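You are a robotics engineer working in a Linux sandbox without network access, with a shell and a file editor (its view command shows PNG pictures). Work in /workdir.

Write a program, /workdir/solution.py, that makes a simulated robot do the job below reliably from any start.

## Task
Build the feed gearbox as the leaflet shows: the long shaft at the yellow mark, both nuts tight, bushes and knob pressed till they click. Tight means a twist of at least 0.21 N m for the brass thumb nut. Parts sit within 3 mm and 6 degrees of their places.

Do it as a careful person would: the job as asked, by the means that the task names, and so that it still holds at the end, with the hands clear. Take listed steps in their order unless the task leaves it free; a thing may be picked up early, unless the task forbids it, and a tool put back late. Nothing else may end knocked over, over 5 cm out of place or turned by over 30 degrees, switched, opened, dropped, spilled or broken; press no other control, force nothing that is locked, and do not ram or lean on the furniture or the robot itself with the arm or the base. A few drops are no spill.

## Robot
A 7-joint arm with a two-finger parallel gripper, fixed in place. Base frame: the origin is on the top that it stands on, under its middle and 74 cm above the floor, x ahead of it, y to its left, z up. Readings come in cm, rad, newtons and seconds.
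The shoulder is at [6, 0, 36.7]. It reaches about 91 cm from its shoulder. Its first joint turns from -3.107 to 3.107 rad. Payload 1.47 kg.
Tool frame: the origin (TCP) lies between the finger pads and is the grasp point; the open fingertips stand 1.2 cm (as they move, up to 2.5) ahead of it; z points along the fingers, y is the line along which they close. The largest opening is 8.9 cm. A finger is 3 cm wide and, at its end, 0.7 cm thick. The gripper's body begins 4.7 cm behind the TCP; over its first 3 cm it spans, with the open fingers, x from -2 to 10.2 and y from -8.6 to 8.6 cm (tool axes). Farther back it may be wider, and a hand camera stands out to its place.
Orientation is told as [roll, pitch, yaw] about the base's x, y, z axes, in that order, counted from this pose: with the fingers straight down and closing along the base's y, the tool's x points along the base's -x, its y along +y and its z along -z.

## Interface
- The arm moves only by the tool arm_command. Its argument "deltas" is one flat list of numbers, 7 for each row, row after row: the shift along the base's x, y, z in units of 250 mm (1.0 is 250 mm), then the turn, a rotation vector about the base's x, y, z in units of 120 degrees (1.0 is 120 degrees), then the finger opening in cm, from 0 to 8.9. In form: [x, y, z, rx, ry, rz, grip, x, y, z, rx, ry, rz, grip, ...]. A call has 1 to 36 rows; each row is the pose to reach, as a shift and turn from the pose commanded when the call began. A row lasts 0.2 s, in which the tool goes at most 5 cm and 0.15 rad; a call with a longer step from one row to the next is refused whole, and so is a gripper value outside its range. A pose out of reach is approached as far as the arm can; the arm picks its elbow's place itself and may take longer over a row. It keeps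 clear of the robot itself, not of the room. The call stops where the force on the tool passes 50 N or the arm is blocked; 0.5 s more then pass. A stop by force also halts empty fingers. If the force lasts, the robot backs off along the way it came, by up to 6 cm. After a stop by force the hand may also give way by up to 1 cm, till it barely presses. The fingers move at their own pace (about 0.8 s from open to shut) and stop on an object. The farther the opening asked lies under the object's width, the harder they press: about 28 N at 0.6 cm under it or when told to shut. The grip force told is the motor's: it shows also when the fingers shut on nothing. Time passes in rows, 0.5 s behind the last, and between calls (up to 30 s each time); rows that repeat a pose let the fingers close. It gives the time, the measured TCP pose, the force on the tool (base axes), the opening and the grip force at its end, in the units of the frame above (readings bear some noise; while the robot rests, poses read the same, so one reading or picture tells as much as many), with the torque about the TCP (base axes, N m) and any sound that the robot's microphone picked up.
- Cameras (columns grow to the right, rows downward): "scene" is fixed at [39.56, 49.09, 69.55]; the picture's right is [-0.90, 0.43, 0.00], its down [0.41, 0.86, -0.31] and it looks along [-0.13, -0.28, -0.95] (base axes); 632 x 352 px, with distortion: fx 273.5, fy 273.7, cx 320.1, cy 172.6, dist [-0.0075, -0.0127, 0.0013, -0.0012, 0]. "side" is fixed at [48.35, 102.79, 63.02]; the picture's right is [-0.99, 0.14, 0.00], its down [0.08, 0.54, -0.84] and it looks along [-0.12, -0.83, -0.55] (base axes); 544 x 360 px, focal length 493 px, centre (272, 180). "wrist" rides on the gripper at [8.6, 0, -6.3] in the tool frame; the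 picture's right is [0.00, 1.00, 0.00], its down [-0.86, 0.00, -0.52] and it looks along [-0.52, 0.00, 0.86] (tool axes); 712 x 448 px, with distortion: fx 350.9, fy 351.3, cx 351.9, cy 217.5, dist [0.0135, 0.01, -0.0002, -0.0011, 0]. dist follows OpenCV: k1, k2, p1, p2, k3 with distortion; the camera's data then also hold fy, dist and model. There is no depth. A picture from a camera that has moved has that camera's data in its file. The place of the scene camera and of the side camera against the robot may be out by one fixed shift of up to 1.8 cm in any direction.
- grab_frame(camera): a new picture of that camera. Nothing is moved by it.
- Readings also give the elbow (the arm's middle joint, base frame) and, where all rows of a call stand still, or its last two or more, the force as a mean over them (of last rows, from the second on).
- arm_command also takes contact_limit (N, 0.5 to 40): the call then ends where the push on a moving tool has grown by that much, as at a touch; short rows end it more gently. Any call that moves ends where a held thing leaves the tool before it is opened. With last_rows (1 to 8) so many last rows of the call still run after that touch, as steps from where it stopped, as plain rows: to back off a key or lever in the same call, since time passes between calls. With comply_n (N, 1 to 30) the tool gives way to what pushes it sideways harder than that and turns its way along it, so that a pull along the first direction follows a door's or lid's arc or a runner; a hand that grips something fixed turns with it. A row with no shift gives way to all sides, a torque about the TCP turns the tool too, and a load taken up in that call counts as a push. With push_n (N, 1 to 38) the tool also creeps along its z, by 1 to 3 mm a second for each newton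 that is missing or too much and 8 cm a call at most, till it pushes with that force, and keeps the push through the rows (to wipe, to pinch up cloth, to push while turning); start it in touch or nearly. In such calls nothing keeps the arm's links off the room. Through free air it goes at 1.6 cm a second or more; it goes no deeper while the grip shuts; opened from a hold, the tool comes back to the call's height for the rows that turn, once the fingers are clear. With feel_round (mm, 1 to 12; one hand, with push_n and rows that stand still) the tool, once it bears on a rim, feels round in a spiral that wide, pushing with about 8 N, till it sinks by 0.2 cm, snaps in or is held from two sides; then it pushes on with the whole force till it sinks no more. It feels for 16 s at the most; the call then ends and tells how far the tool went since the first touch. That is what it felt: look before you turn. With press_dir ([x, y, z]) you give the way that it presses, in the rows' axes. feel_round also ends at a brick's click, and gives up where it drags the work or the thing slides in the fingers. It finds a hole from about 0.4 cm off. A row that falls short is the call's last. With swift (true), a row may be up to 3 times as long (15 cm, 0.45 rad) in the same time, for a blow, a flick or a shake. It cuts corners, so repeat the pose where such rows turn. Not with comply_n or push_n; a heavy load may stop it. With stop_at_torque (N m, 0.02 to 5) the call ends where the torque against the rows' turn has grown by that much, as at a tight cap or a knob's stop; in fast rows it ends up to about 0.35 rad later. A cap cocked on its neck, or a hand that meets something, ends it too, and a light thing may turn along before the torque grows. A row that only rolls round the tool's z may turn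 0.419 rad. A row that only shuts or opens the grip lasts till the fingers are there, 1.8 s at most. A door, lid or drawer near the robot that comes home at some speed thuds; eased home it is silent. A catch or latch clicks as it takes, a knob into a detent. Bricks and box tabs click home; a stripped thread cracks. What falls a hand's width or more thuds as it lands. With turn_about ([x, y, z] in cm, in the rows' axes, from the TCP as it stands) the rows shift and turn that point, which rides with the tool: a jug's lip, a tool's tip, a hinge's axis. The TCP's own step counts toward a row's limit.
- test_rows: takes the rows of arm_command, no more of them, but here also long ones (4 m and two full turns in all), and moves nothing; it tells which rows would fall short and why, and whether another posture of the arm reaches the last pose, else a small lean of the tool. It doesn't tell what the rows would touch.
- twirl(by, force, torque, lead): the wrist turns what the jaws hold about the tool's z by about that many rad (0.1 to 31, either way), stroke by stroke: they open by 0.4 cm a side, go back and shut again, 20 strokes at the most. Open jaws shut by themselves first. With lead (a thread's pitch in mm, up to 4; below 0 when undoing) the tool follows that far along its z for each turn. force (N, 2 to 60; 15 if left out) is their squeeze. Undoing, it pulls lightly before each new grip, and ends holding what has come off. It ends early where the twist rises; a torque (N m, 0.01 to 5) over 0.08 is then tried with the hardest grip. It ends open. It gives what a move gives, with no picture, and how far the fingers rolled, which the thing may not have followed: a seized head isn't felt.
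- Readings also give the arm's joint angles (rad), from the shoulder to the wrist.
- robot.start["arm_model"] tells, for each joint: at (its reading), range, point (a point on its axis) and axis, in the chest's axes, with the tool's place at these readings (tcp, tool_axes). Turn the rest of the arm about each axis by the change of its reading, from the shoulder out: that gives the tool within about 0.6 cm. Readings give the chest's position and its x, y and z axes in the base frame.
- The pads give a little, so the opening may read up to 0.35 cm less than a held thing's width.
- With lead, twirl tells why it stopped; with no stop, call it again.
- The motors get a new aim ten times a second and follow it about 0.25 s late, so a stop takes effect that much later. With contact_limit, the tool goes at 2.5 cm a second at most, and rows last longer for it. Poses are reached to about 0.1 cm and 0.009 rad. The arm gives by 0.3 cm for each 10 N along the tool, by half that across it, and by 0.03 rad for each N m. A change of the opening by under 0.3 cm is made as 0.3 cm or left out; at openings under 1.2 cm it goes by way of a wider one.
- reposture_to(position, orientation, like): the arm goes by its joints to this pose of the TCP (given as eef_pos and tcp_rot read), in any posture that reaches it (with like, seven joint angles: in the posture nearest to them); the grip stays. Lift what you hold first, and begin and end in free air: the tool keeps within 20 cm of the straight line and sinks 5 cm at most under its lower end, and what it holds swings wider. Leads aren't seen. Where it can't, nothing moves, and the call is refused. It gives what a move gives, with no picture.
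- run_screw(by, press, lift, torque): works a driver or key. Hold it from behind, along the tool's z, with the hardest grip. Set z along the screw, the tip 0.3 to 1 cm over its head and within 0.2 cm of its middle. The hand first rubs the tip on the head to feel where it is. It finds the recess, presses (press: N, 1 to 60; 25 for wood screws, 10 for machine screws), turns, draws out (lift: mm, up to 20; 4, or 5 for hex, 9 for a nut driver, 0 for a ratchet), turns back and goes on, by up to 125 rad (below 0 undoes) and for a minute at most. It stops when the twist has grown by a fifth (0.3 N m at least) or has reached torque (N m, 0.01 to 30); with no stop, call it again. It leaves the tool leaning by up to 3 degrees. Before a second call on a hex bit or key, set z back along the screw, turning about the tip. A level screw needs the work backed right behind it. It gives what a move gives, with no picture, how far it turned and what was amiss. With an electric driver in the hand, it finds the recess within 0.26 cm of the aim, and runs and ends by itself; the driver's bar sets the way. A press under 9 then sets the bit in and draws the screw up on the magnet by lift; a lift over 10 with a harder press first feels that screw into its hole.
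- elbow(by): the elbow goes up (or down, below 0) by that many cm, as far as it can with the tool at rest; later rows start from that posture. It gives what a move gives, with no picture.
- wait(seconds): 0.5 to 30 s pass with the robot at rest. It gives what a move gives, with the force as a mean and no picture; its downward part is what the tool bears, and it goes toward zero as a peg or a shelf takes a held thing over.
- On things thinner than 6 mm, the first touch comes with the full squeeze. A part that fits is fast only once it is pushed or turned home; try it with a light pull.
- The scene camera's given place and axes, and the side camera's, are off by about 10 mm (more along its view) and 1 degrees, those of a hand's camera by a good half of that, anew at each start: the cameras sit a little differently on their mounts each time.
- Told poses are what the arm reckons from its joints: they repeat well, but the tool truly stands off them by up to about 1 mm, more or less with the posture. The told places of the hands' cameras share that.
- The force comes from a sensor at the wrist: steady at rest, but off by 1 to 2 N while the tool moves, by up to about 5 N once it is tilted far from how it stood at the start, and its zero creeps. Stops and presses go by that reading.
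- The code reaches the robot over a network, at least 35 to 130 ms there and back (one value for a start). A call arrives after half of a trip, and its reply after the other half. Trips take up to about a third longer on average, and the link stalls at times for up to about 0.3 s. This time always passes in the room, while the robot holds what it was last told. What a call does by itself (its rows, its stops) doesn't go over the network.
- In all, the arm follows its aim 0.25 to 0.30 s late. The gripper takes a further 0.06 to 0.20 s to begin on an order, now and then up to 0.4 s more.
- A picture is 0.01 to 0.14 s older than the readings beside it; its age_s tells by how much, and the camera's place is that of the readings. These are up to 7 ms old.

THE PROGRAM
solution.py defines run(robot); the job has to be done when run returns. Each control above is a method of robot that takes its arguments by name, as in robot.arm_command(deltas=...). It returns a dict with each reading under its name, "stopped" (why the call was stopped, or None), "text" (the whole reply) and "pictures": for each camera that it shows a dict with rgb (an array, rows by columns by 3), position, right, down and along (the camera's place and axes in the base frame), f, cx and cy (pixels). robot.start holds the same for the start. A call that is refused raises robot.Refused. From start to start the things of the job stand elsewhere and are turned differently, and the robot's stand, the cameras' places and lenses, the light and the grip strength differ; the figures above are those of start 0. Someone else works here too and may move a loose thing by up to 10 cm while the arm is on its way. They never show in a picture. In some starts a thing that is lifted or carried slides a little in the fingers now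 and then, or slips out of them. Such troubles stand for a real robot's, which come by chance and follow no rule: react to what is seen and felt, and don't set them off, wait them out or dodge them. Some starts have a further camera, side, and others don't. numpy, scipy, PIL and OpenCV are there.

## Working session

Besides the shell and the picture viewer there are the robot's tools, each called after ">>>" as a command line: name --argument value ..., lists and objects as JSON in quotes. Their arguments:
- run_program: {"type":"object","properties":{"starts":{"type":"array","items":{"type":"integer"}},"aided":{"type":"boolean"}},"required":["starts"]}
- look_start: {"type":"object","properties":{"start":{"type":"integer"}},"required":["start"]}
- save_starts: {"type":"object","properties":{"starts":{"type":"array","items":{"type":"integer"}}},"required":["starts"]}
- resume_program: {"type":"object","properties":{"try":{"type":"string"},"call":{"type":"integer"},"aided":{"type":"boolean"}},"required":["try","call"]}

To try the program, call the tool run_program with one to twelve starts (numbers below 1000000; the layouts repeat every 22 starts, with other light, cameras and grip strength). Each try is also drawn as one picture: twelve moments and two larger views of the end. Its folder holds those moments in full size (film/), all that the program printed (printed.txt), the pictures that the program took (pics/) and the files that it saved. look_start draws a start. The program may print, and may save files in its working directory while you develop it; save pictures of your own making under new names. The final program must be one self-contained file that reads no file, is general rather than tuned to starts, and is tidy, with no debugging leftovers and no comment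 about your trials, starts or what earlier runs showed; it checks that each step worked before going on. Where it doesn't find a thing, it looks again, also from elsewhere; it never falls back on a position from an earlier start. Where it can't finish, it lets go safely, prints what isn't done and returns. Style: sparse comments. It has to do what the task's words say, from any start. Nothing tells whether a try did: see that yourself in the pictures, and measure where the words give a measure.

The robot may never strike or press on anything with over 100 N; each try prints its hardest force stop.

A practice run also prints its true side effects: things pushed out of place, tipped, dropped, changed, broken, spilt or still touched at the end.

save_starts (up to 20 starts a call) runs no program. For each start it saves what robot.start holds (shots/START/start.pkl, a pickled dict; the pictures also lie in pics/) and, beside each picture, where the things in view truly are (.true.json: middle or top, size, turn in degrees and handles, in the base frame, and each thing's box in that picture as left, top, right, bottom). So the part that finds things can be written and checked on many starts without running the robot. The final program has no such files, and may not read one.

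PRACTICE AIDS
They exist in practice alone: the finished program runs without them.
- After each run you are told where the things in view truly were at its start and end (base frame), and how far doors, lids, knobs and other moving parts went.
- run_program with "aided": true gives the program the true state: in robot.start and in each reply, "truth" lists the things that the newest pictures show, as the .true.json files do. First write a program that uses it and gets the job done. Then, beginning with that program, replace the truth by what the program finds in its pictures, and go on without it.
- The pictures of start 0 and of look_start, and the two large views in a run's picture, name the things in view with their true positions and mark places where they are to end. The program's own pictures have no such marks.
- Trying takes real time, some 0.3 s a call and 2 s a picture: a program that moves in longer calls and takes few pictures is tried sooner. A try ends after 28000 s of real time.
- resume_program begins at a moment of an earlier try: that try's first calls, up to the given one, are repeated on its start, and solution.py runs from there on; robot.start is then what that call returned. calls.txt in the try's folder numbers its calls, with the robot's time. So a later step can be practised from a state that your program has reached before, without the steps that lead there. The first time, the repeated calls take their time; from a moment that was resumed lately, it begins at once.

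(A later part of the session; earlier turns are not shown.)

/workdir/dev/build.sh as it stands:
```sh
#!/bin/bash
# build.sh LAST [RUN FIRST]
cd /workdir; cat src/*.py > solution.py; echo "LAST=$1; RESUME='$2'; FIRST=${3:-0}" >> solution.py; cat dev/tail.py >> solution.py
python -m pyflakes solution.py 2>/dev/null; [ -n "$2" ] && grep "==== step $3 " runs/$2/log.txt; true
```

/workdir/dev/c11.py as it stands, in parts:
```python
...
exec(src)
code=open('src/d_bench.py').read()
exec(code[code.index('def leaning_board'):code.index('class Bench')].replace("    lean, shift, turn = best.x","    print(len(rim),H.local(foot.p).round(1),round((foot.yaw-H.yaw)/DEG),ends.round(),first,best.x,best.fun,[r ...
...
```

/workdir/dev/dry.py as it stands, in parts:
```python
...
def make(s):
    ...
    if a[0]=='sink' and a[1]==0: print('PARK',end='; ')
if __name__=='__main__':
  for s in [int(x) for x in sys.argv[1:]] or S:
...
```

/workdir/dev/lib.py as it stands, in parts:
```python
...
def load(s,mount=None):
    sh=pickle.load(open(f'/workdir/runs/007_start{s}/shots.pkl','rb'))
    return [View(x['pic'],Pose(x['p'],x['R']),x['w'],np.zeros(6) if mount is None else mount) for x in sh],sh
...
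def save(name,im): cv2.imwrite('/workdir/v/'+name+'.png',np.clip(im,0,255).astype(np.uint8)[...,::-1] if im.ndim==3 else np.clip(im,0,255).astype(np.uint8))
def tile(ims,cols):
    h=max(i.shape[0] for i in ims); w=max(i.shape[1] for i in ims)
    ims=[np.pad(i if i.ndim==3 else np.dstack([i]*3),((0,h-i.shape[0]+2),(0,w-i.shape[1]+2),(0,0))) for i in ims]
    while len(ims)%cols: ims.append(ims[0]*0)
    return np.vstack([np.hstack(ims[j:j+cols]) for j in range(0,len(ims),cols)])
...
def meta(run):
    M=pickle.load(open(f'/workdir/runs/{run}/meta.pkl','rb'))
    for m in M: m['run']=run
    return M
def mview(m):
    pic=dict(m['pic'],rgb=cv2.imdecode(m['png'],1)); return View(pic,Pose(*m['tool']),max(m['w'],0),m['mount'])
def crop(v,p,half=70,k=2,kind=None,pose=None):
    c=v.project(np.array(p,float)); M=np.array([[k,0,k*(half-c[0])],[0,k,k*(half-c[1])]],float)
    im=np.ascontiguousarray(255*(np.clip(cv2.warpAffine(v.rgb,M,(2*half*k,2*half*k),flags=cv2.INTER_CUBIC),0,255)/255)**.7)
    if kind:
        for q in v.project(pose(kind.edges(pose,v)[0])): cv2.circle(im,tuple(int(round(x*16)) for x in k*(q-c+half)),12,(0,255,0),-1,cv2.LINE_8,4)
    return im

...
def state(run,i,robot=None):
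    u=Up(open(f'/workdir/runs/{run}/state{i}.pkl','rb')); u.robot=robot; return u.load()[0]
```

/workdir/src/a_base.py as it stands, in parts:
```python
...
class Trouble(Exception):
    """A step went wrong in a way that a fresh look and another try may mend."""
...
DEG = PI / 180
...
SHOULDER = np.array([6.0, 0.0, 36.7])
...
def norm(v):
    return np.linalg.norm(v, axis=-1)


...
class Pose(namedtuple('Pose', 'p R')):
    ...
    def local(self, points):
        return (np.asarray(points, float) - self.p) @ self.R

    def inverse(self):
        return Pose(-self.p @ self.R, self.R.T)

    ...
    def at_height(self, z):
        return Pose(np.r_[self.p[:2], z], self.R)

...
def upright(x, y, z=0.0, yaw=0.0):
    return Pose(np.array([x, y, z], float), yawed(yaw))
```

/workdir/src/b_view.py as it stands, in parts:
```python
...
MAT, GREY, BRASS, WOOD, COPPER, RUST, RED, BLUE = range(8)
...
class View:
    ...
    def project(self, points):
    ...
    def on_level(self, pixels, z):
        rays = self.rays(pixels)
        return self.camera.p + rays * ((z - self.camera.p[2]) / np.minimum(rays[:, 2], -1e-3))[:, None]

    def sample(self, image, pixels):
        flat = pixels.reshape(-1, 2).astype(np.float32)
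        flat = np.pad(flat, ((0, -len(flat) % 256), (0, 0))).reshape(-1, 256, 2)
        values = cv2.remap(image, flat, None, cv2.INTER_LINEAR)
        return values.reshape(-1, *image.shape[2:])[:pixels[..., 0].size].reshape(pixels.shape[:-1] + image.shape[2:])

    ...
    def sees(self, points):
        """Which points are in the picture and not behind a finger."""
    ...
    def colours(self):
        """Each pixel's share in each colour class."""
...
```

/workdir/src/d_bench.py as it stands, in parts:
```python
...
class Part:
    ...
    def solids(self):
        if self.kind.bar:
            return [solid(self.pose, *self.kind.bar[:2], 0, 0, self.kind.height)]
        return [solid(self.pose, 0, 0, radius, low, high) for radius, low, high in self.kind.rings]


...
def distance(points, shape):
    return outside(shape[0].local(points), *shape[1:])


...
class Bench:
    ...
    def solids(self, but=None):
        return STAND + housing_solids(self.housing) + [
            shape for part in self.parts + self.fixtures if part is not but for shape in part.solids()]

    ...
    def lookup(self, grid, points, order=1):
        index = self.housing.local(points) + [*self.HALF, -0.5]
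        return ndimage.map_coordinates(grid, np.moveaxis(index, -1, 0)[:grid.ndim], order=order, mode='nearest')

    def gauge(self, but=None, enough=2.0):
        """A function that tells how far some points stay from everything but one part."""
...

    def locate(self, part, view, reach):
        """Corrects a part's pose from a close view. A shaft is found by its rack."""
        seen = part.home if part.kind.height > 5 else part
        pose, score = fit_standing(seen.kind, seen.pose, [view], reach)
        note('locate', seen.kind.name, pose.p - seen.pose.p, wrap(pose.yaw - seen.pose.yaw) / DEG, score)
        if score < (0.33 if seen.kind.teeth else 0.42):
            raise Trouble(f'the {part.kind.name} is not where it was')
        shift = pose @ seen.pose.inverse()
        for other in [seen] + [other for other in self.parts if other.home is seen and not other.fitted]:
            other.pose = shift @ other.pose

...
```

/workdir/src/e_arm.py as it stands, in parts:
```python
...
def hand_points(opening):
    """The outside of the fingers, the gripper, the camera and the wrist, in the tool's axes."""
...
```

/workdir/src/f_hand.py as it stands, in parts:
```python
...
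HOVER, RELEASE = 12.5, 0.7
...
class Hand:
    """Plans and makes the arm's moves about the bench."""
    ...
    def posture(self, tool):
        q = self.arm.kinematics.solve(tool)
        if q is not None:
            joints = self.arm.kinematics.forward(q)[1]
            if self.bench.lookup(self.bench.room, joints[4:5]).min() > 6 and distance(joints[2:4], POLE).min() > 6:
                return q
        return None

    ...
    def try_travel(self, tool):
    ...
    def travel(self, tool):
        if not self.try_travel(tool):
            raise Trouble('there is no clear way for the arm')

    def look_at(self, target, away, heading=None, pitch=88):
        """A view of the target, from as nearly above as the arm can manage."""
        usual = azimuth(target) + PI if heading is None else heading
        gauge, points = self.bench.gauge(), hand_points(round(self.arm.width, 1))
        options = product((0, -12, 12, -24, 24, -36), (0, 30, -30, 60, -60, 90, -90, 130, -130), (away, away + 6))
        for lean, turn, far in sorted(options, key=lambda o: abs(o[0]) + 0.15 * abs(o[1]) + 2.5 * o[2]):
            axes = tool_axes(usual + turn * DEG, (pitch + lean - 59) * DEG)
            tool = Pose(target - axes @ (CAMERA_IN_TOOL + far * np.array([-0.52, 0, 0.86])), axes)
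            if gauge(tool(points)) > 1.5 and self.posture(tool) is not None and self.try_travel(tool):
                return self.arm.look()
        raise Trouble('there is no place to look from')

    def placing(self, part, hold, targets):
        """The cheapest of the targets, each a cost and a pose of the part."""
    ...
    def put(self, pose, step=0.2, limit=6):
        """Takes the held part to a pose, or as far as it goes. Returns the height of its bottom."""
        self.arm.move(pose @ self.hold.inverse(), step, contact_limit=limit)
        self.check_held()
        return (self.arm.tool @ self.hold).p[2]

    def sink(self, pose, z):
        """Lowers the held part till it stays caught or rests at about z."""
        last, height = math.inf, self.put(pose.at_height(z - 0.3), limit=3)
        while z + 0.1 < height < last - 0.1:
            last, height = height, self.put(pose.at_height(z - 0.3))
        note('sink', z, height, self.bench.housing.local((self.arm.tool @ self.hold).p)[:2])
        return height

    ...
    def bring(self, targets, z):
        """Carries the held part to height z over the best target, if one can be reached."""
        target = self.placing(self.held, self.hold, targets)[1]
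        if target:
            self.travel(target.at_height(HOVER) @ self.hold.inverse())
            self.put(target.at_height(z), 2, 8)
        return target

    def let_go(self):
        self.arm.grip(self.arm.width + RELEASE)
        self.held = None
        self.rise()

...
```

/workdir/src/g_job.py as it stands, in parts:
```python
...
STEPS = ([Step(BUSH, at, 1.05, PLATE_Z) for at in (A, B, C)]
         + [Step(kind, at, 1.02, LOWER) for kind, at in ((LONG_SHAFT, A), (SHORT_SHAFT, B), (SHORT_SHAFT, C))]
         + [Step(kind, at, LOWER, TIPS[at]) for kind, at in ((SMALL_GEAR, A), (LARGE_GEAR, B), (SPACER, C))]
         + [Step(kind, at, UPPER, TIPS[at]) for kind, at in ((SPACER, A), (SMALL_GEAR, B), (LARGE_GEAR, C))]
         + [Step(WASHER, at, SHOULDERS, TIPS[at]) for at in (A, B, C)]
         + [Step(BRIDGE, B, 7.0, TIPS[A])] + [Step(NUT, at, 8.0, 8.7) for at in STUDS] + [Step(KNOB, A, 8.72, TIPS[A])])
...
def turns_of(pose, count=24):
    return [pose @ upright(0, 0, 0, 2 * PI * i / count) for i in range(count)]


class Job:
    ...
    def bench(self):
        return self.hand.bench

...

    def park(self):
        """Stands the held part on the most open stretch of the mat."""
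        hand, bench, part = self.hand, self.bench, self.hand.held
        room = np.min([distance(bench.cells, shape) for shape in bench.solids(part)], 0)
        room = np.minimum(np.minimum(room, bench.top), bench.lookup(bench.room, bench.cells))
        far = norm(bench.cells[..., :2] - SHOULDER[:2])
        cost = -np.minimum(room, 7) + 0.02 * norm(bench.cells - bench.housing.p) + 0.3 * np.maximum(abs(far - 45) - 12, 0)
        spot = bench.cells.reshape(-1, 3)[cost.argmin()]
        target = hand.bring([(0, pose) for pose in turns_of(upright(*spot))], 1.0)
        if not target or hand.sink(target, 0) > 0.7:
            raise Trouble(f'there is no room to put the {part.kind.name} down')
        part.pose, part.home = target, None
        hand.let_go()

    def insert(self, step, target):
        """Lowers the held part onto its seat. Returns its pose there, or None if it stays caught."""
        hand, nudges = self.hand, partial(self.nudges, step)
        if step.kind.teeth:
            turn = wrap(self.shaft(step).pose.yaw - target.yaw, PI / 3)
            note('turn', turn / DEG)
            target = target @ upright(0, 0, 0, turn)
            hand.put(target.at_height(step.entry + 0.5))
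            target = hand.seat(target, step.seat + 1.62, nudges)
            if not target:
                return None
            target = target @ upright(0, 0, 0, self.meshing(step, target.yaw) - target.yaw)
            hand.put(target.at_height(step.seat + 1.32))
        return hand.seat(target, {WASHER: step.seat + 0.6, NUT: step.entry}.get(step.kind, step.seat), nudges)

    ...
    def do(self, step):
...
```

View /workdir/v/maps.png

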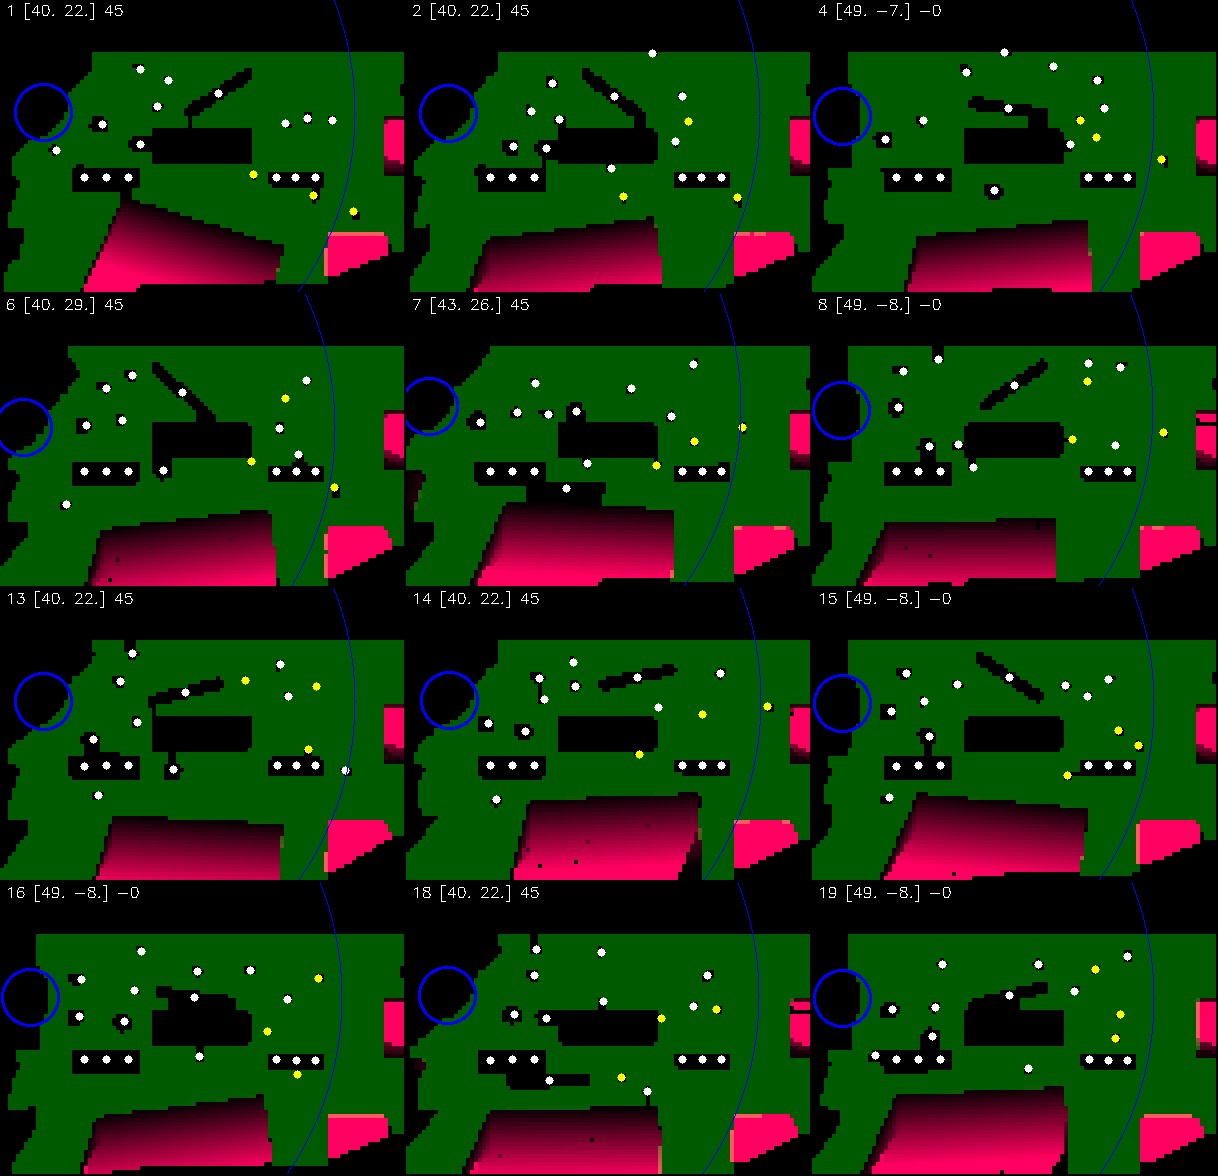

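```bash
cd /workdir && cat > dev/p6.py <<'EOF'
exec(open('/workdir/dev/dry.py').read().split("if __name__")[0])
s=int(sys.argv[1]); J,rb=make(s); h=J.hand; b=J.bench
def stop(*a):
    traceback.print_exc(limit=-4)
    g=b.gauge(h.held); print('at',b.housing.local(J.arm.aim.p).round(1),J.arm.aim.lean/DEG,J.arm.aim.yaw/DEG,np.round(J.arm.state['joint angles'],2),g(J.arm.aim(hand_points(3.))), h.held and h.held.kind.name)
    G=LAST[0]; print('goal',b.housing.local(G.p).round(1),G.lean/DEG,G.yaw/DEG,h.posture(G),g(G(hand_points(3.))))
    print(N[0]); sys.exit()
import traceback
LAST=[0]; N=[0]; r0=Hand.route
def r(self,goal): LAST[0]=goal; N[0]+=1; return r0(self,goal)
Hand.route=r; Job.recover=stop
for st in STEPS: J.do(st)
EOF
for s in 1 14 15; do python dev/p6.py $s 2>&1 | grep -v '\^\|~~'; done
```

```text
Traceback (most recent call last):
  File "<string>", line 1278, in do
  File "<string>", line 1240, in attempt
  File "<string>", line 1150, in inspect
  File "<string>", line 904, in look_at
Trouble: there is no place to look from
bush [77. 37.] t40; PARK; spacer [59. 50.] t16; [there is no place to look from] at [-3.8  0.  15. ] 15.999999999999993 -129.87313722477182 [ 0.6   0.18 -0.    2.37 -0.1   0.87 -0.2 ] 2.0 None
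goal [-3.8  0.  15.6] 15.999999999999993 -129.87313722477182 [ 5.98444889e-01  1.62069025e-01 -3.00548241e-04  2.36270350e+00
 -9.72071389e-02  8.88334873e-01 -2.05154760e-01] 2.0
33
Traceback (most recent call last):
  File "<string>", line 1278, in do
  File "<string>", line 1241, in attempt
  File "<string>", line 965, in pick
  File "<string>", line 892, in travel
Trouble: there is no clear way for the arm
bush [63. 55.] t24; PARK; [there is no clear way for the arm] at [-32.6 -22.5  15.7] 29.000000000000007 -178.75301684555242 [-0.52 -0.22 -0.    2.92  1.55  0.25 -2.04] 2.0 None
goal [-30.  -25.   16.6] 0.0 149.99999999999997 [-5.01925843e-01 -9.38377750e-02 -5.83765306e-07  2.68225429e+00
  7.43258898e-05  5.53090675e-01  2.18107219e-02] 1.090880999188418
13
Traceback (most recent call last):
  File "<string>", line 1244, in attempt
  File "<string>", line 1200, in park
  File "<string>", line 1032, in bring
  File "<string>", line 892, in travel
Trouble: there is no clear way for the arm
bush [ 80. -11.] t16; [there is no clear way for the arm] at [30.9 -3.  16.7] 15.999999999999993 -150.0 [-0.19  1.03  0.    1.    0.23  0.91 -0.83] 2.0 bush
goal [-37.  -24.8  16.7] 15.999999999999993 105.00000000000001 [-1.37631673e+00 -2.52772350e-01 -3.96600419e-04  2.97119568e+00
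  1.28452776e-01  1.45530876e-01 -1.92226148e-01] 1.4110651212895802
11
```

```bash
cd /workdir && python - <<'EOF'
s=open('src/f_hand.py').read()
s=s.replace('''        options = product((0, -12, 12, -24, 24, -36), (0, 30, -30, 60, -60, 90, -90, 130, -130), (away, away + 6))
''','''        options = product((0, -12, 12, -24, 24, -36), (0, 30, -30, 60, -60, 90, -90, 130, -130), away + np.array([0, 6, 14]))
''')
s=s.replace('''        target = self.placing(self.held, self.hold, targets)[1]
        if target:
            self.travel(target.at_height(HOVER) @ self.hold.inverse())
            self.put(target.at_height(z), 2, 8)
        return target
''','''        target = self.placing(self.held, self.hold, targets)[1]
        if not target or not self.try_travel(target.at_height(HOVER) @ self.hold.inverse()):
            return None
        self.put(target.at_height(z), 2, 8)
        return target
''')
open('src/f_hand.py','w').write(s)
s=open('src/g_job.py').read()
a=s.index('    def park(self)'); b=s.index('    def insert(')
s=s[:a]+'''    def park(self):
        """Stands the held part on an open stretch of the mat."""
        hand, part = self.hand, self.hand.held
        for spot in self.bench.open_spots(part):
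            target = hand.bring([(0, pose) for pose in turns_of(upright(*spot))], 1.0)
            if target and hand.sink(target, 0) < 0.7:
                part.pose, part.home = target, None
                return hand.let_go()
        raise Trouble(f'there is no room to put the {part.kind.name} down')

'''+s[b:]
open('src/g_job.py','w').write(s)
s=open('src/d_bench.py').read()
s=s.replace('''    def locate(self, part''','''    def open_spots(self, part):
        """Places on the mat with room for a part and the hand, the best first."""
        room = np.min([distance(self.cells, shape) for shape in self.solids(part)], 0)
        room = np.minimum(np.minimum(room, self.top), self.lookup(self.room, self.cells) - 3)
        far = norm(self.cells[..., :2] - SHOULDER[:2])
        cost = -np.minimum(room, 6) + 0.08 * norm(self.cells - self.housing.p) + 0.3 * np.maximum(abs(far - 45) - 12, 0)
        for _ in range(6):
            spot = self.cells.reshape(-1, 3)[cost.argmin()]
            cost[norm(self.cells - spot) < 6] = math.inf
            yield spot

    def locate(self, part''')
open('src/d_bench.py','w').write(s)
EOF
(python dev/dry.py 1 2 4 6 7 8 > /tmp/a.txt 2>&1 &  python dev/dry.py 13 14 15 16 18 19 > /tmp/b.txt 2>&1; wait); cat /tmp/a.txt /tmp/b.txt
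```

```text
1: bush [77. 37.] t40; PARK; spacer [59. 50.] t16; spacer [16. -4.] t32; PARK; large gear [19.  9.] t16; calls 358 jumps 73 bad [] 46 s
2: bush [72. 36.] t16; PARK; large gear [23.  5.] t16; calls 338 jumps 65 bad [] 40 s
4: bush [ 85. -11.] t32; PARK; large gear [17. -6.] t24; PARK; calls 352 jumps 67 bad [] 37 s
6: bush [71. 44.] t24; PARK; PARK; large gear [17. 12.] t24; PARK; knob [14. 22.] t32; PARK; calls 382 jumps 73 bad [] 59 s
7: bush [65. 52.] t24; PARK; short shaft [69. 40.] t16; large gear [18.  6.] t24; PARK; PARK; calls 367 jumps 70 bad [] 43 s
8: bush [86. -6.] t32; PARK; large gear [21.  0.] t16; PARK; knob [22. 10.] t16; calls 354 jumps 69 bad [] 32 s
13: spacer [71. 41.] t16; large gear [22.  2.] t16; PARK; knob [17. 17.] t16; calls 338 jumps 65 bad [] 43 s
14: bush [63. 55.] t24; PARK; large gear [17.  3.] t24; PARK; calls 354 jumps 69 bad [] 47 s
15: bush [ 80. -11.] t16; PARK; large gear [18. -2.] t24; PARK; knob [22.  8.] t16; calls 356 jumps 71 bad [] 35 s
16: large gear [18. -5.] t24; PARK; knob [19.  5.] t24; PARK; calls 353 jumps 68 bad [] 45 s
18: large gear [21.  8.] t16; thumb nut [14. 24.] t16; PARK; knob [18. 19.] t16; calls 338 jumps 65 bad [] 38 s
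19: spacer [ 15. -14.] t32; PARK; large gear [19. -3.] t24; PARK; PARK; calls 368 jumps 71 bad [] 33 s
```

```bash
cd /workdir && sed -i "s/after call {COUNT\[0\]}\\\\n')/after call {COUNT[0]} wall {time.strftime(\"%H:%M:%S\")}\\\\n')/" dev/tail.py && grep -n wall dev/tail.py && dev/build.sh 19
```

```text
39:    LOG.write(f'==== step {i} {STEPS[i].kind.name if i < len(STEPS) else "end"} after call {COUNT[0]} wall {time.strftime("%H:%M:%S")}\n')
```

>>> run_program --starts '[1,3,5,9]'

```text
start 1: the program ran to its end; ended at 403 s after 257 calls; force stops 0; side effects: none; picture: runs/017_start1/film.png
truly, at the start (base frame, cm): long gear shaft middle [62.2, 33.2, 5.1], turned -135.0 degrees; shaft washer middle [32.5, 3.5, 2.1], turned -135.0 degrees; short gear shaft middle [65.6, 36.6, 4.0], turned -135.0 degrees; shaft washer middle [28.6, -0.3, 2.1], turned -135.0 degrees; short gear shaft middle [58.8, 29.9, 4.0], turned -135.0 degrees; shaft washer middle [24.7, -4.2, 2.1], turned -135.0 degrees; small gear middle [22.5, 27.8, 0.8], turned -138.0 degrees; large gear middle [18.6, 8.4, 0.8], turned -123.0 degrees; small gear middle [50.8, 41.0, 0.8], turned -38.0 degrees; large gear middle [28.7, 11.7, 0.8], turned -159.0 degrees; gear spacer middle [58.6, 50.0, 0.8], turned -163.0 degrees; gear spacer middle [15.0, -4.2, 0.8], turned 134.0 degrees; gear bridge middle [33.7, 34.4, 0.5], turned 78.0 degrees; flanged bush middle [78.3, 37.4, 1.2], turned 117.0 degrees; flanged bush middle [68.4, 33.2, 1.2], turned -159.0 degrees; flanged bush middle [54.1, 26.2, 1.2], turned 51.0 degrees
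truly, at the end (base frame, cm): long gear shaft middle [54.3, 39.7, 0.6], turned -78.0 degrees; shaft washer middle [32.5, 3.5, 2.1], turned -135.0 degrees; short gear shaft middle [65.6, 36.6, 4.0], turned -135.0 degrees; shaft washer middle [28.6, -0.3, 2.1], turned -135.0 degrees; short gear shaft middle [58.8, 29.9, 4.0], turned -135.0 degrees; shaft washer middle [24.7, -4.2, 2.1], turned -135.0 degrees; small gear middle [22.5, 27.8, 0.8], turned -138.0 degrees; large gear middle [18.6, 8.4, 0.8], turned -123.0 degrees; small gear middle [50.8, 41.2, 0.8], turned -41.0 degrees; large gear middle [28.7, 11.7, 0.8], turned -159.0 degrees; gear spacer middle [58.6, 50.0, 0.8], turned -163.0 degrees; gear spacer middle [15.0, -4.2, 0.8], turned 134.0 degrees; gear bridge middle [33.7, 34.4, 0.5], turned 78.0 degrees; flanged bush middle [37.1, 19.5, 2.2], turned 132.0 degrees; flanged bush middle [39.9, 22.3, 2.2], turned -73.0 degrees; flanged bush middle [42.8, 25.1, 2.2], turned 66.0 degrees
Traceback (most recent call last):
  File "solution.py", line 1343, in run
    snapshot(i); JOB.do(STEPS[i])
                 ~~~~~~^^^^^^^^^^
  File "solution.py", line 1291, in do
    raise Trouble(f'the {step.kind.name} could not be fitted')
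<run_path>.Trouble: the long shaft could not be fitted

cpu 70

start 3: the program ran to its end; ended at 361 s after 216 calls; force stops 0; side effects: none; picture: runs/017_start3/film.png
truly, at the start (base frame, cm): long gear shaft middle [65.7, 36.7, 5.1], turned -135.0 degrees; shaft washer middle [36.0, 7.0, 2.1], turned -135.0 degrees; short gear shaft middle [69.1, 40.1, 4.1], turned -135.0 degrees; shaft washer middle [32.1, 3.1, 2.1], turned -135.0 degrees; short gear shaft middle [62.3, 33.3, 4.1], turned -135.0 degrees; shaft washer middle [28.2, -0.8, 2.1], turned -135.0 degrees; small gear middle [27.0, 23.0, 0.8], turned 153.0 degrees; large gear middle [20.9, 14.9, 0.8], turned -163.0 degrees; small gear middle [47.4, 42.0, 0.8], turned -7.0 degrees; large gear middle [44.0, 12.9, 0.8], turned -160.0 degrees; gear spacer middle [64.0, 53.6, 0.8], turned -128.0 degrees; gear spacer middle [34.8, -0.2, 0.8], turned -115.0 degrees; gear bridge middle [33.6, 34.0, 0.5], turned -81.0 degrees; flanged bush middle [69.0, 50.0, 1.2], turned 167.0 degrees; flanged bush middle [63.1, 41.3, 1.2], turned 170.0 degrees; flanged bush middle [52.7, 37.6, 1.2], turned -164.0 degrees
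truly, at the end (base frame, cm): long gear shaft middle [65.7, 36.7, 5.1], turned -135.0 degrees; shaft washer middle [36.0, 7.0, 2.1], turned -135.0 degrees; short gear shaft middle [69.1, 40.1, 4.1], turned -135.0 degrees; shaft washer middle [32.1, 3.1, 2.1], turned -135.0 degrees; short gear shaft middle [62.3, 33.3, 4.1], turned -135.0 degrees; shaft washer middle [28.2, -0.8, 2.1], turned -135.0 degrees; small gear middle [27.0, 23.0, 0.8], turned 153.0 degrees; large gear middle [20.9, 14.9, 0.8], turned -163.0 degrees; small gear middle [47.4, 42.0, 0.8], turned -7.0 degrees; large gear middle [44.0, 12.9, 0.8], turned -160.0 degrees; gear spacer middle [64.0, 53.6, 0.8], turned -128.0 degrees; gear spacer middle [34.8, -0.2, 0.8], turned -115.0 degrees; gear bridge middle [33.6, 34.0, 0.5], turned -81.0 degrees; flanged bush middle [65.4, 47.8, 1.1], turned 137.0 degrees; flanged bush middle [43.4, 25.7, 2.2], turned -147.0 degrees; flanged bush middle [46.2, 28.6, 2.2], turned -164.0 degrees
Traceback (most recent call last):
  File "solution.py", line 1343, in run
    snapshot(i); JOB.do(STEPS[i])
                 ~~~~~~^^^^^^^^^^
  File "solution.py", line 1291, in do
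    raise Trouble(f'the {step.kind.name} could not be fitted')
<run_path>.Trouble: the bush could not be fitted

cpu 64

start 5: the program ran to its end; ended at 1318 s after 637 calls; force stops 0; side effects: none; picture: runs/017_start5/film.png
truly, at the start (base frame, cm): long gear shaft middle [72.5, -15.5, 5.1], turned 180.0 degrees; shaft washer middle [30.5, -15.5, 2.1], turned 180.0 degrees; short gear shaft middle [77.3, -15.5, 4.1], turned 180.0 degrees; shaft washer middle [25.0, -15.5, 2.1], turned 180.0 degrees; short gear shaft middle [67.7, -15.5, 4.1], turned 180.0 degrees; shaft washer middle [19.5, -15.5, 2.1], turned 180.0 degrees; small gear middle [32.8, 8.2, 0.8], turned -177.0 degrees; large gear middle [20.2, -6.0, 0.8], turned -163.0 degrees; small gear middle [51.6, 10.4, 0.8], turned 12.0 degrees; large gear middle [32.5, -7.4, 0.8], turned 132.0 degrees; gear spacer middle [75.2, 7.1, 0.8], turned -53.0 degrees; gear spacer middle [28.0, 0.7, 0.8], turned 166.0 degrees; gear bridge middle [44.1, 1.1, 0.5], turned 179.0 degrees; flanged bush middle [75.7, -5.5, 1.2], turned 91.0 degrees; flanged bush middle [71.3, -5.8, 1.2], turned -2.0 degrees; flanged bush middle [62.7, -1.7, 1.2], turned 95.0 degrees
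truly, at the end (base frame, cm): long gear shaft middle [53.0, -7.5, 5.5], turned -166.0 degrees; shaft washer middle [53.0, -7.5, 6.7], turned -166.0 degrees; short gear shaft middle [45.0, -7.5, 4.5], turned -166.0 degrees; shaft washer middle [49.0, -7.6, 6.7], turned -152.0 degrees; short gear shaft middle [49.0, -7.5, 4.5], turned -168.0 degrees; shaft washer middle [45.0, -7.6, 6.7], turned -135.0 degrees; small gear middle [49.0, -7.6, 5.7], turned 132.0 degrees; large gear middle [44.9, -7.6, 5.7], turned -106.0 degrees; small gear middle [53.0, -7.5, 4.1], turned 15.0 degrees; large gear middle [49.0, -7.5, 4.1], turned 72.0 degrees; gear spacer middle [53.0, -7.6, 5.7], turned -68.0 degrees; gear spacer middle [45.0, -7.6, 4.1], turned 167.0 degrees; gear bridge middle [49.0, -7.6, 7.5], turned 180.0 degrees; flanged bush middle [45.0, -7.5, 2.2], turned 76.0 degrees; flanged bush middle [49.0, -7.5, 2.2], turned -3.0 degrees; flanged bush middle [53.0, -7.5, 2.2], turned 80.0 degrees
cpu 87

start 9: the program ran to its end; ended at 466 s after 284 calls; force stops 0; side effects: none; picture: runs/017_start9/film.png
truly, at the start (base frame, cm): long gear shaft middle [65.8, 36.8, 5.1], turned -135.0 degrees; shaft washer middle [36.1, 7.1, 2.1], turned -135.0 degrees; short gear shaft middle [69.1, 40.2, 4.1], turned -135.0 degrees; shaft washer middle [32.2, 3.2, 2.1], turned -135.0 degrees; short gear shaft middle [62.4, 33.4, 4.1], turned -135.0 degrees; shaft washer middle [28.3, -0.7, 2.1], turned -135.0 degrees; small gear middle [24.1, 20.9, 0.8], turned -84.0 degrees; large gear middle [22.9, 5.8, 0.8], turned -113.0 degrees; small gear middle [47.7, 51.2, 0.8], turned 97.0 degrees; large gear middle [27.9, 11.8, 0.8], turned -135.0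 degrees; gear spacer middle [43.6, 55.1, 0.8], turned -100.0 degrees; gear spacer middle [44.8, 17.1, 0.8], turned 176.0 degrees; gear bridge middle [39.7, 38.2, 0.5], turned 33.0 degrees; flanged bush middle [70.7, 30.5, 1.2], turned -132.0 degrees; flanged bush middle [56.9, 33.6, 1.2], turned -170.0 degrees; flanged bush middle [51.8, 26.5, 1.2], turned 96.0 degrees
truly, at the end (base frame, cm): long gear shaft middle [65.8, 36.8, 5.1], turned -135.0 degrees; shaft washer middle [36.1, 7.1, 2.1], turned -135.0 degrees; short gear shaft middle [69.1, 40.2, 4.1], turned -135.0 degrees; shaft washer middle [32.2, 3.2, 2.1], turned -135.0 degrees; short gear shaft middle [62.4, 33.4, 4.1], turned -135.0 degrees; shaft washer middle [28.3, -0.7, 2.1], turned -135.0 degrees; small gear middle [24.1, 20.9, 0.8], turned -84.0 degrees; large gear middle [22.9, 5.8, 0.8], turned -113.0 degrees; small gear middle [47.7, 51.2, 0.8], turned 97.0 degrees; large gear middle [27.9, 11.8, 0.8], turned -135.0 degrees; gear spacer middle [43.6, 55.1, 0.8], turned -100.0 degrees; gear spacer middle [44.8, 17.1, 0.8], turned 176.0 degrees; gear bridge middle [39.7, 38.2, 0.5], turned 33.0 degrees; flanged bush middle [43.5, 25.8, 2.2], turned -20.0 degrees; flanged bush middle [46.3, 28.6, 2.2], turned -140.0 degrees; flanged bush middle [46.3, 20.8, 1.1], turned -39.0 degrees
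Traceback (most recent call last):
  File "solution.py", line 1343, in run
    snapshot(i); JOB.do(STEPS[i])
                 ~~~~~~^^^^^^^^^^
  File "solution.py", line 1291, in do
    raise Trouble(f'the {step.kind.name} could not be fitted')
<run_path>.Trouble: the bush could not be fitted

cpu 96
```

```bash
cd /workdir; for s in 1 3 5 9; do echo "-- $s"; grep "==== step 0 \|TROUBLE\|thud\|==== step 19" runs/017_start$s/log.txt | cut -c1-200; grep "====" runs/017_start$s/log.txt | tail -1; done
```

```text
-- 1
==== step 0 bush after call 39 wall 12:00:06
   TROUBLE the long shaft slipped out of the fingers
   TROUBLE no long shaft is to be seen
   TROUBLE no long shaft is to be seen
==== step 3 long shaft after call 157 wall 12:05:36
-- 3
==== step 0 bush after call 40 wall 12:00:15
#132 arm_  t229 p[68.58, 49.55, 16.53] yaw-139.9 F[0.3, -0.3, -1.5] Tz0.01 w1.65 q heard: thud | stopped in row 6: the held thing left the tool
   TROUBLE the bush slipped out of the fingers
   TROUBLE no bush is to be seen
   TROUBLE no bush is to be seen
==== step 2 bush after call 117 wall 12:04:08
-- 5
==== step 0 bush after call 40 wall 12:00:14
   TROUBLE the large gear slipped out of the fingers
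   TROUBLE the thumb nut slipped out of the fingers
==== step 19 end after call 637 wall 12:33:25
==== step 19 end after call 637 wall 12:33:25
-- 9
==== step 0 bush after call 39 wall 12:00:12
   TROUBLE the bush slipped out of the fingers
   TROUBLE the bush is not where it was
   TROUBLE no bush is to be seen
   TROUBLE no bush is to be seen
   TROUBLE no bush is to be seen
==== step 2 bush after call 202 wall 12:07:37
```

```bash
cd /workdir && for s in 1 3 5 9; do echo "-- $s"; grep -B9 "TROUBLE.*slipped\|TROUBLE.*not where" runs/017_start$s/log.txt | grep -v ' look ' | cut -c1-210; done
```

```text
-- 1
   locate shaft rack [-0.01, -0.015, 0.0] 0.00 0.70
#166 arm_  t278 p[62.13, 33.25, 13.33] yaw-165.1 F[0.3, -0.3, -0.6] Tz0.0 w2.21 q 
#167 arm_ {'contact_limit': 4} t282 p[62.15, 33.23, 6.35] yaw-165.1 F[0.1, 0.0, -0.4] Tz0.01 w2.21 q 
#168 arm_  t284 p[62.15, 33.22, 6.35] yaw-165.1 F[0.1, 0.0, -0.3] Tz0.0 w1.08 q 
#169 arm_  t285 p[62.15, 33.22, 6.35] yaw-165.1 F[0.2, -0.2, -0.4] Tz0.01 w1.08 q 
#171 arm_  t287 p[62.14, 33.22, 13.34] yaw-165.1 F[0.1, 0.1, -0.8] Tz0.0 w0.41 q stopped in row 8: the held thing left the tool
#172 arm_  t288 p[62.14, 33.19, 18.29] yaw-165.1 F[0.5, -0.1, -0.7] Tz0.0 w0.41 q 
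   TROUBLE the long shaft slipped out of the fingers
-- 3
   locate bush [0.02, 0.0, 0.0] 0.00 0.72
#126 arm_  t221 p[68.62, 49.59, 6.09] yaw-139.9 F[0.2, -0.1, -1.0] Tz0.0 w3.48 q 
#127 arm_ {'contact_limit': 4} t223 p[68.66, 49.59, 4.14] yaw-139.9 F[0.4, -0.3, -1.0] Tz0.02 w3.48 q 
#128 arm_  t225 p[68.66, 49.6, 4.24] yaw-139.9 F[0.4, -0.1, 1.1] Tz0.02 w2.4 q 
#129 arm_  t226 p[68.66, 49.6, 4.24] yaw-139.9 F[0.5, 0.0, 1.5] Tz0.02 w2.4 q 
#131 arm_  t228 p[68.6, 49.56, 6.01] yaw-139.9 F[0.5, -0.2, -1.5] Tz0.02 w2.4 q 
#132 arm_  t229 p[68.58, 49.55, 16.53] yaw-139.9 F[0.3, -0.3, -1.5] Tz0.01 w1.65 q heard: thud | stopped in row 6: the held thing left the tool
   TROUBLE the bush slipped out of the fingers
-- 5
   locate large gear [0.005, 0.025, 0.0] -0.14 0.59
#241 arm_  t413 p[32.54, -7.38, 5.08] yaw-146.8 F[0.0, -0.6, 0.4] Tz0.0 w6.49 q 
#242 arm_ {'contact_limit': 4} t416 p[32.55, -7.41, 2.66] yaw-146.8 F[-0.3, -0.5, 0.2] Tz0.0 w6.49 q 
#243 arm_  t417 p[32.55, -7.41, 2.67] yaw-146.8 F[-0.4, -0.3, 0.4] Tz0.01 w5.4 q 
#244 arm_  t418 p[32.55, -7.41, 2.67] yaw-146.8 F[-0.4, -0.4, 0.4] Tz0.01 w5.4 q 
#246 arm_  t420 p[32.48, -7.41, 5.05] yaw-146.8 F[-0.2, -0.8, -1.3] Tz0.0 w5.4 q 
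#247 arm_  t421 p[32.48, -7.39, 14.9] yaw-146.8 F[-0.1, -0.3, 0.0] Tz0.01 w4.64 q stopped in row 5: the held thing left the tool
   TROUBLE the large gear slipped out of the fingers
--
   locate thumb nut [-0.06, -0.025, 0.0] 0.00 0.67
#501 arm_  t851 p[43.6, 7.34, 5.12] yaw-169.9 F[0.1, -0.7, 0.4] Tz0.01 w3.97 q 
#502 arm_ {'contact_limit': 4} t853 p[43.62, 7.36, 2.96] yaw-169.9 F[0.3, -0.6, 0.6] Tz0.01 w3.97 q 
#503 arm_  t855 p[43.61, 7.35, 2.96] yaw-169.9 F[0.1, -0.9, 0.4] Tz0.01 w2.79 q 
#504 arm_  t856 p[43.61, 7.35, 2.96] yaw-169.9 F[0.4, -0.9, 0.7] Tz0.01 w2.79 q 
#506 arm_  t858 p[43.54, 7.36, 5.18] yaw-169.9 F[0.4, -0.7, 0.5] Tz0.0 w1.99 q stopped in row 4: the held thing left the tool
#507 arm_  t859 p[43.49, 7.34, 15.48] yaw-169.9 F[0.0, -0.9, 0.4] Tz0.0 w1.99 q 
   TROUBLE the thumb nut slipped out of the fingers
-- 9
   locate bush [-0.035, -0.02, 0.0] 0.00 0.55
#48 arm_  t90 p[52.19, 25.89, 6.02] yaw-50.1 F[0.2, 0.2, -0.3] Tz0.0 w3.53 q 
#49 arm_ {'contact_limit': 4} t91 p[52.19, 25.86, 4.11] yaw-50.1 F[0.1, 0.4, -0.4] Tz0.0 w3.53 q 
#50 arm_  t93 p[52.2, 25.86, 4.11] yaw-50.1 F[0.0, 0.3, -0.3] Tz0.0 w2.41 q 
#51 arm_  t94 p[52.2, 25.86, 4.11] yaw-50.1 F[-0.1, 0.3, -0.3] Tz0.0 w2.41 q 
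#53 arm_  t95 p[52.22, 25.89, 5.94] yaw-50.1 F[-0.2, 0.3, -0.7] Tz-0.01 w2.41 q 
#54 arm_  t97 p[52.21, 25.8, 14.77] yaw-50.1 F[0.1, 0.4, -0.9] Tz-0.01 w1.58 q stopped in row 5: the held thing left the tool
   TROUBLE the bush slipped out of the fingers
--
   locate bush [0.005, -0.035, 0.0] 0.00 0.81
   grasp bush [70.93, 30.74, 4.21] -140.00 8.00 3.50
#119 repo  t201 p[70.88, 30.71, 16.69] yaw-140.1 F[-0.2, 0.6, -0.4] Tz-0.01 w0.0 q0.4 1.0 0.0 1.1 0.0 1.0 -0.3 
#120 arm_  t202 p[70.88, 30.71, 16.69] yaw-140.1 F[-0.2, 0.6, -0.5] Tz-0.01 w3.49 q 
#121 arm_ {'contact_limit': 6} t207 p[70.9, 30.73, 6.06] yaw-140.1 F[-0.1, 0.9, -0.4] Tz-0.01 w3.49 q 
#122 arm_  t208 p[70.91, 30.73, 6.08] yaw-140.1 F[0.0, 0.8, -0.3] Tz-0.01 w3.49 q 
   locate bush [0.29, 0.295, 0.0] 0.00 0.04
   TROUBLE the bush is not where it was
```

```bash
cd /workdir && cat > dev/h6.py <<'EOF'
exec(open('/workdir/dev/lib.py').read())
ims=[]
for run,p in (('017_start1',(54.3,39.7,.6)),('017_start3',(65.4,47.8,1.1)),('017_start9',(46.3,20.8,1.1))):
    M=meta(run); V=[mview(m) for m in M[-8:]]
    V=sorted([v for v in V if v.sees(np.array(p))],key=lambda v:norm(v.camera.p-p))[:3]
    ims+=[crop(v,p,70,2) for v in V]
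    m=[m for m in M if m['tag']=='lost'][-1]; ims.append(cv2.resize(mview(m).rgb,None,fx=.62,fy=.62))
save('lost',tile(ims,4))
EOF
python dev/h6.py; grep -v '^#' runs/017_start9/log.txt | sed -n 4,60p | cut -c1-150
```

```text
==== step 0 bush after call 39 wall 12:00:12
   locate bush [0.015, -0.025, 0.0] 0.00 0.86
   grasp bush [52.27, 25.88, 4.14] -50.00 0.00 3.50
   locate bush [-0.035, -0.02, 0.0] 0.00 0.55
   TROUBLE the bush slipped out of the fingers
   found [('washer', [-29.5, -8.0]), ('washer', [-24.0, -8.0]), ('washer', [-18.5, -8.0]), ('long shaft', [23.5, -7.9]), ('short shaft', [18.7, -7.9])
   locate bush [0.02, -0.04, 0.0] 0.00 0.81
   grasp bush [56.89, 33.64, 4.14] 180.00 0.00 3.50
   locate bush [0.015, -0.02, 0.0] 0.00 0.52
   hold [-0.074, 0.006, 0.094] -0.38 0.58 0.51
   sink 1.05 1.13 [4.01, -0.01]
   touch 0.14
   pressed 0.01 True
==== step 1 bush after call 114 wall 12:03:39
   locate bush [0.005, -0.035, 0.0] 0.00 0.81
   grasp bush [70.93, 30.74, 4.21] -140.00 8.00 3.50
   locate bush [0.29, 0.295, 0.0] 0.00 0.04
   TROUBLE the bush is not where it was
   found [('washer', [-29.5, -8.0]), ('washer', [-24.0, -8.0]), ('washer', [-18.5, -8.0]), ('long shaft', [23.5, -7.9]), ('short shaft', [18.7, -7.9])
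   locate bush [0.0, -0.035, 0.0] 0.00 0.80
   grasp bush [75.35, 34.19, 4.24] -140.00 24.00 3.50
   locate bush [0.055, 0.01, 0.0] 0.00 0.68
   sink 0 -0.06 [-8.98, 9.99]
   locate bush [-0.04, -0.025, 0.0] 0.00 0.79
   grasp bush [29.98, 26.51, 4.14] -130.00 0.00 3.50
   locate bush [0.085, 0.05, 0.0] 0.00 0.62
   hold [-0.049, -0.031, 0.002] -0.56 0.61 0.57
   sink 1.05 1.13 [0.065, -0.022]
   touch 0.11
   pressed -0.00 True
==== step 2 bush after call 202 wall 12:07:37
   TROUBLE no bush is to be seen
   found [('washer', [-29.5, -8.0]), ('washer', [-24.0, -8.0]), ('washer', [-18.5, -8.0]), ('long shaft', [23.5, -7.9]), ('short shaft', [18.7, -7.9])
   TROUBLE no bush is to be seen
   found [('washer', [-29.5, -8.0]), ('washer', [-24.0, -8.0]), ('washer', [-18.5, -8.0]), ('long shaft', [23.5, -7.9]), ('short shaft', [18.7, -7.9])
   TROUBLE no bush is to be seen
   found [('washer', [-29.5, -8.0]), ('washer', [-24.0, -8.0]), ('washer', [-18.5, -8.0]), ('long shaft', [23.5, -7.9]), ('short shaft', [18.7, -7.9])
Traceback (most recent call last):
  File "solution.py", line 1343, in run
    snapshot(i); JOB.do(STEPS[i])
                 ~~~~~~^^^^^^^^^^
  File "solution.py", line 1291, in do
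    raise Trouble(f'the {step.kind.name} could not be fitted')
<run_path>.Trouble: the bush could not be fitted
```

View /workdir/v/lost.png

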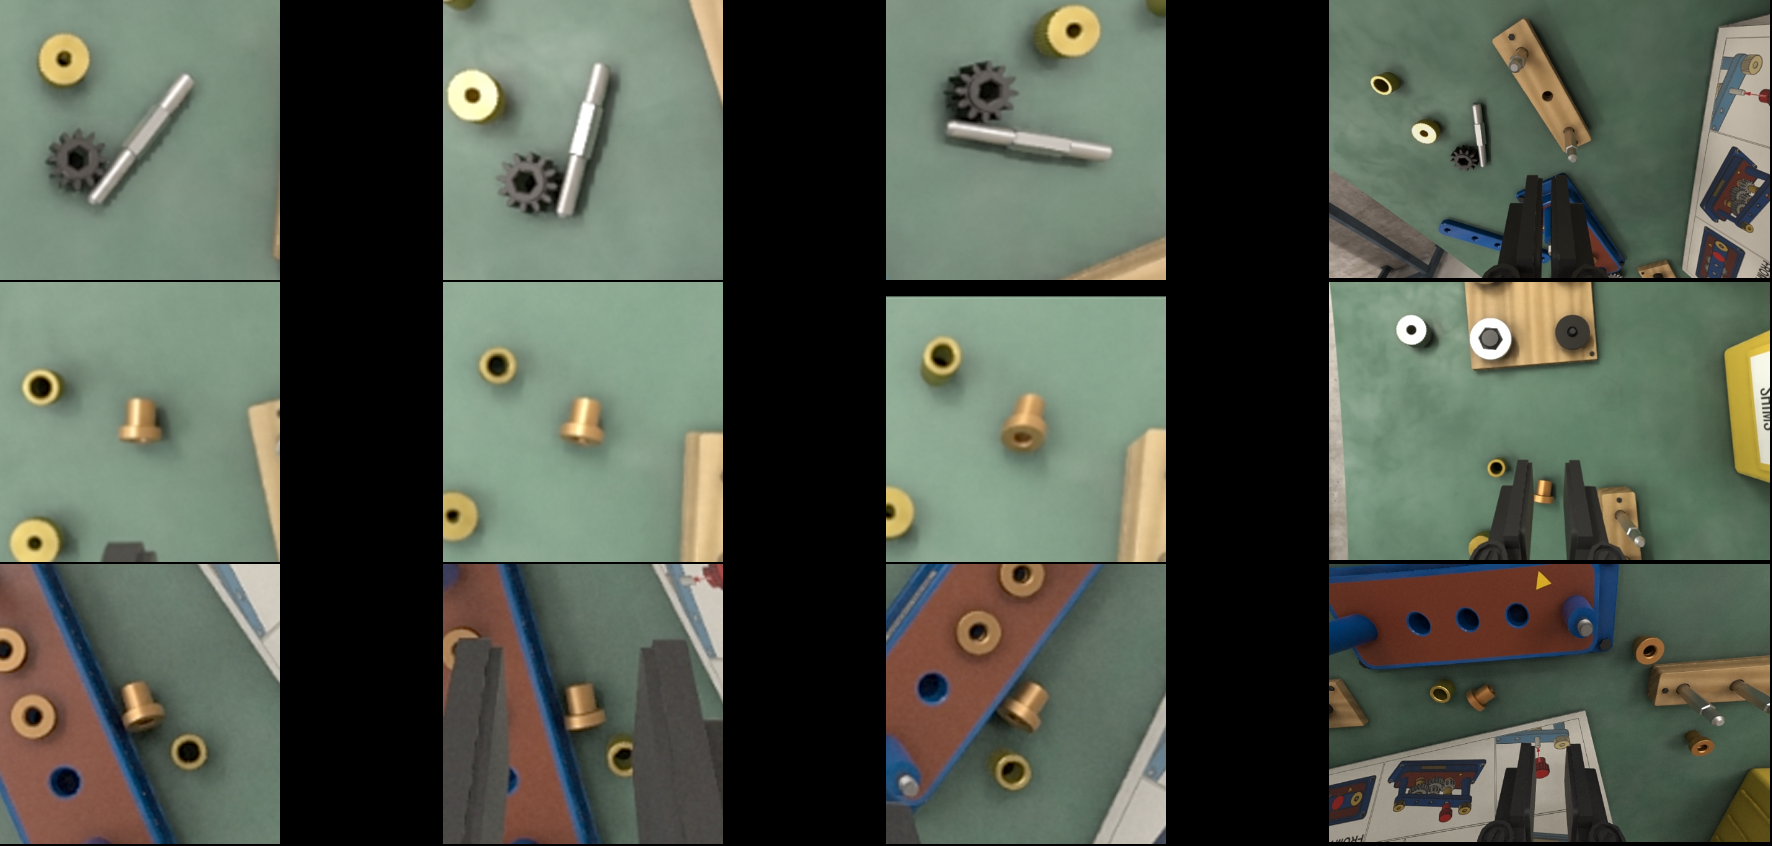

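```bash
cd /workdir && cat > dev/n1.py <<'EOF'
exec(open('/workdir/dev/lib.py').read())
def changes(view, before):
    """Which pixels show something, other than mat, that an earlier view from the same place did not."""
    height, width = view.rgb.shape[:2]
    pixels = before.project(view.on_level(np.mgrid[:width, :height].T, 1.0)).reshape(height, width, 2)
    now, then = (np.sqrt(cv2.GaussianBlur(rgb, (0, 0), 0.8) + 10) for rgb in (view.rgb, before.sample(before.rgb, pixels)))
    then *= np.median(now / then)
    square = np.ones((3, 3))
    excess = np.maximum(now - cv2.dilate(then, square), cv2.erode(then, square) - now).max(2)
    seen = before.sample(before.colours.sum(2), pixels) * view.colours.sum(2) > 0.99
    return np.float32(seen * np.clip(excess / 0.4 - 0.5, 0, 1) * (1 - view.colours[..., MAT])), np.float32(seen)
if __name__=='__main__':
  ims=[]
  for run in ('017_start1','017_start3','017_start9'):
    M=meta(run); mount=M[-1]['mount']
    for m in M: m['mount']=mount
    R=[mview(m) for m in M[1:9]]; V=[mview(m) for m in M[-8:]]
    print([round(norm(a.camera.p-b.camera.p),2) for a,b in zip(R,V)])
    for i in (2,4):
        t0=time.time(); c,s=changes(V[i],R[i]); im=V[i].rgb*.6; im[...,0]+=255*c; im[...,2]+=255*c; ims.append(im)
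    print(time.time()-t0)
  save('nov',tile(ims,2))
EOF
python dev/n1.py; python - <<'EOF'
import json,glob
f=sorted(glob.glob('/workdir/shots/1/pics/*wrist.true.json')+glob.glob('/workdir/shots/1/*scene.true.json')+glob.glob('/workdir/shots/1/pics/*scene.true.json'))
print(f); d=json.load(open(f[0])); print(str(d)[:900])
EOF
```

```text
[np.float64(0.61), np.float64(0.54), np.float64(0.43), np.float64(0.31), np.float64(0.41), np.float64(0.58), np.float64(0.68), np.float64(0.77)]
0.5906753540039062
[np.float64(0.59), np.float64(0.63), np.float64(0.58), np.float64(0.59), np.float64(0.74), np.float64(0.69), np.float64(0.67), np.float64(0.68)]
0.6071362495422363
[np.float64(0.62), np.float64(0.61), np.float64(0.68), np.float64(0.69), np.float64(0.76), np.float64(0.68), np.float64(0.66), np.float64(0.7)]
0.7271170616149902
['/workdir/shots/1/pics/000_scene.true.json', '/workdir/shots/1/pics/000_wrist.true.json']
{'time_s': 0.0, 'things': [{'name': 'long gear shaft', 'centre': [62.2, 33.2, 5.1], 'size': [1.1, 1.3, 9.0], 'yaw': -135.0, 'tilt': 0, 'foot_top_z': [0.6, 9.6], 'box': [199, 217, 212, 239]}, {'name': 'shaft washer', 'centre': [32.5, 3.5, 2.1], 'size': [2.4, 2.4, 0.4], 'yaw': -135.0, 'tilt': 0, 'foot_top_z': [1.9, 2.3], 'box': [339, 180, 346, 186]}, {'name': 'short gear shaft', 'centre': [65.6, 36.6, 4.0], 'size': [1.1, 1.3, 6.9], 'yaw': -135.0, 'tilt': 0, 'foot_top_z': [0.6, 7.5], 'box': [181, 230, 192, 247]}, {'name': 'shaft washer', 'centre': [28.6, -0.3, 2.1], 'size': [2.4, 2.4, 0.4], 'yaw': -135.0, 'tilt': 0, 'foot_top_z': [1.9, 2.3], 'box': [353, 175, 360, 180]}, {'name': 'short gear shaft', 'centre': [58.8, 29.9, 4.0], 'size': [1.1, 1.3, 6.9], 'yaw': -135.0, 'tilt': 0, 'foot_top_z': [0.6, 7.5], 'box': [221, 215, 230, 231]}, {'name': 'shaft washer', 'centre': [24.7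, -4.2, 2.1], 'siz
```

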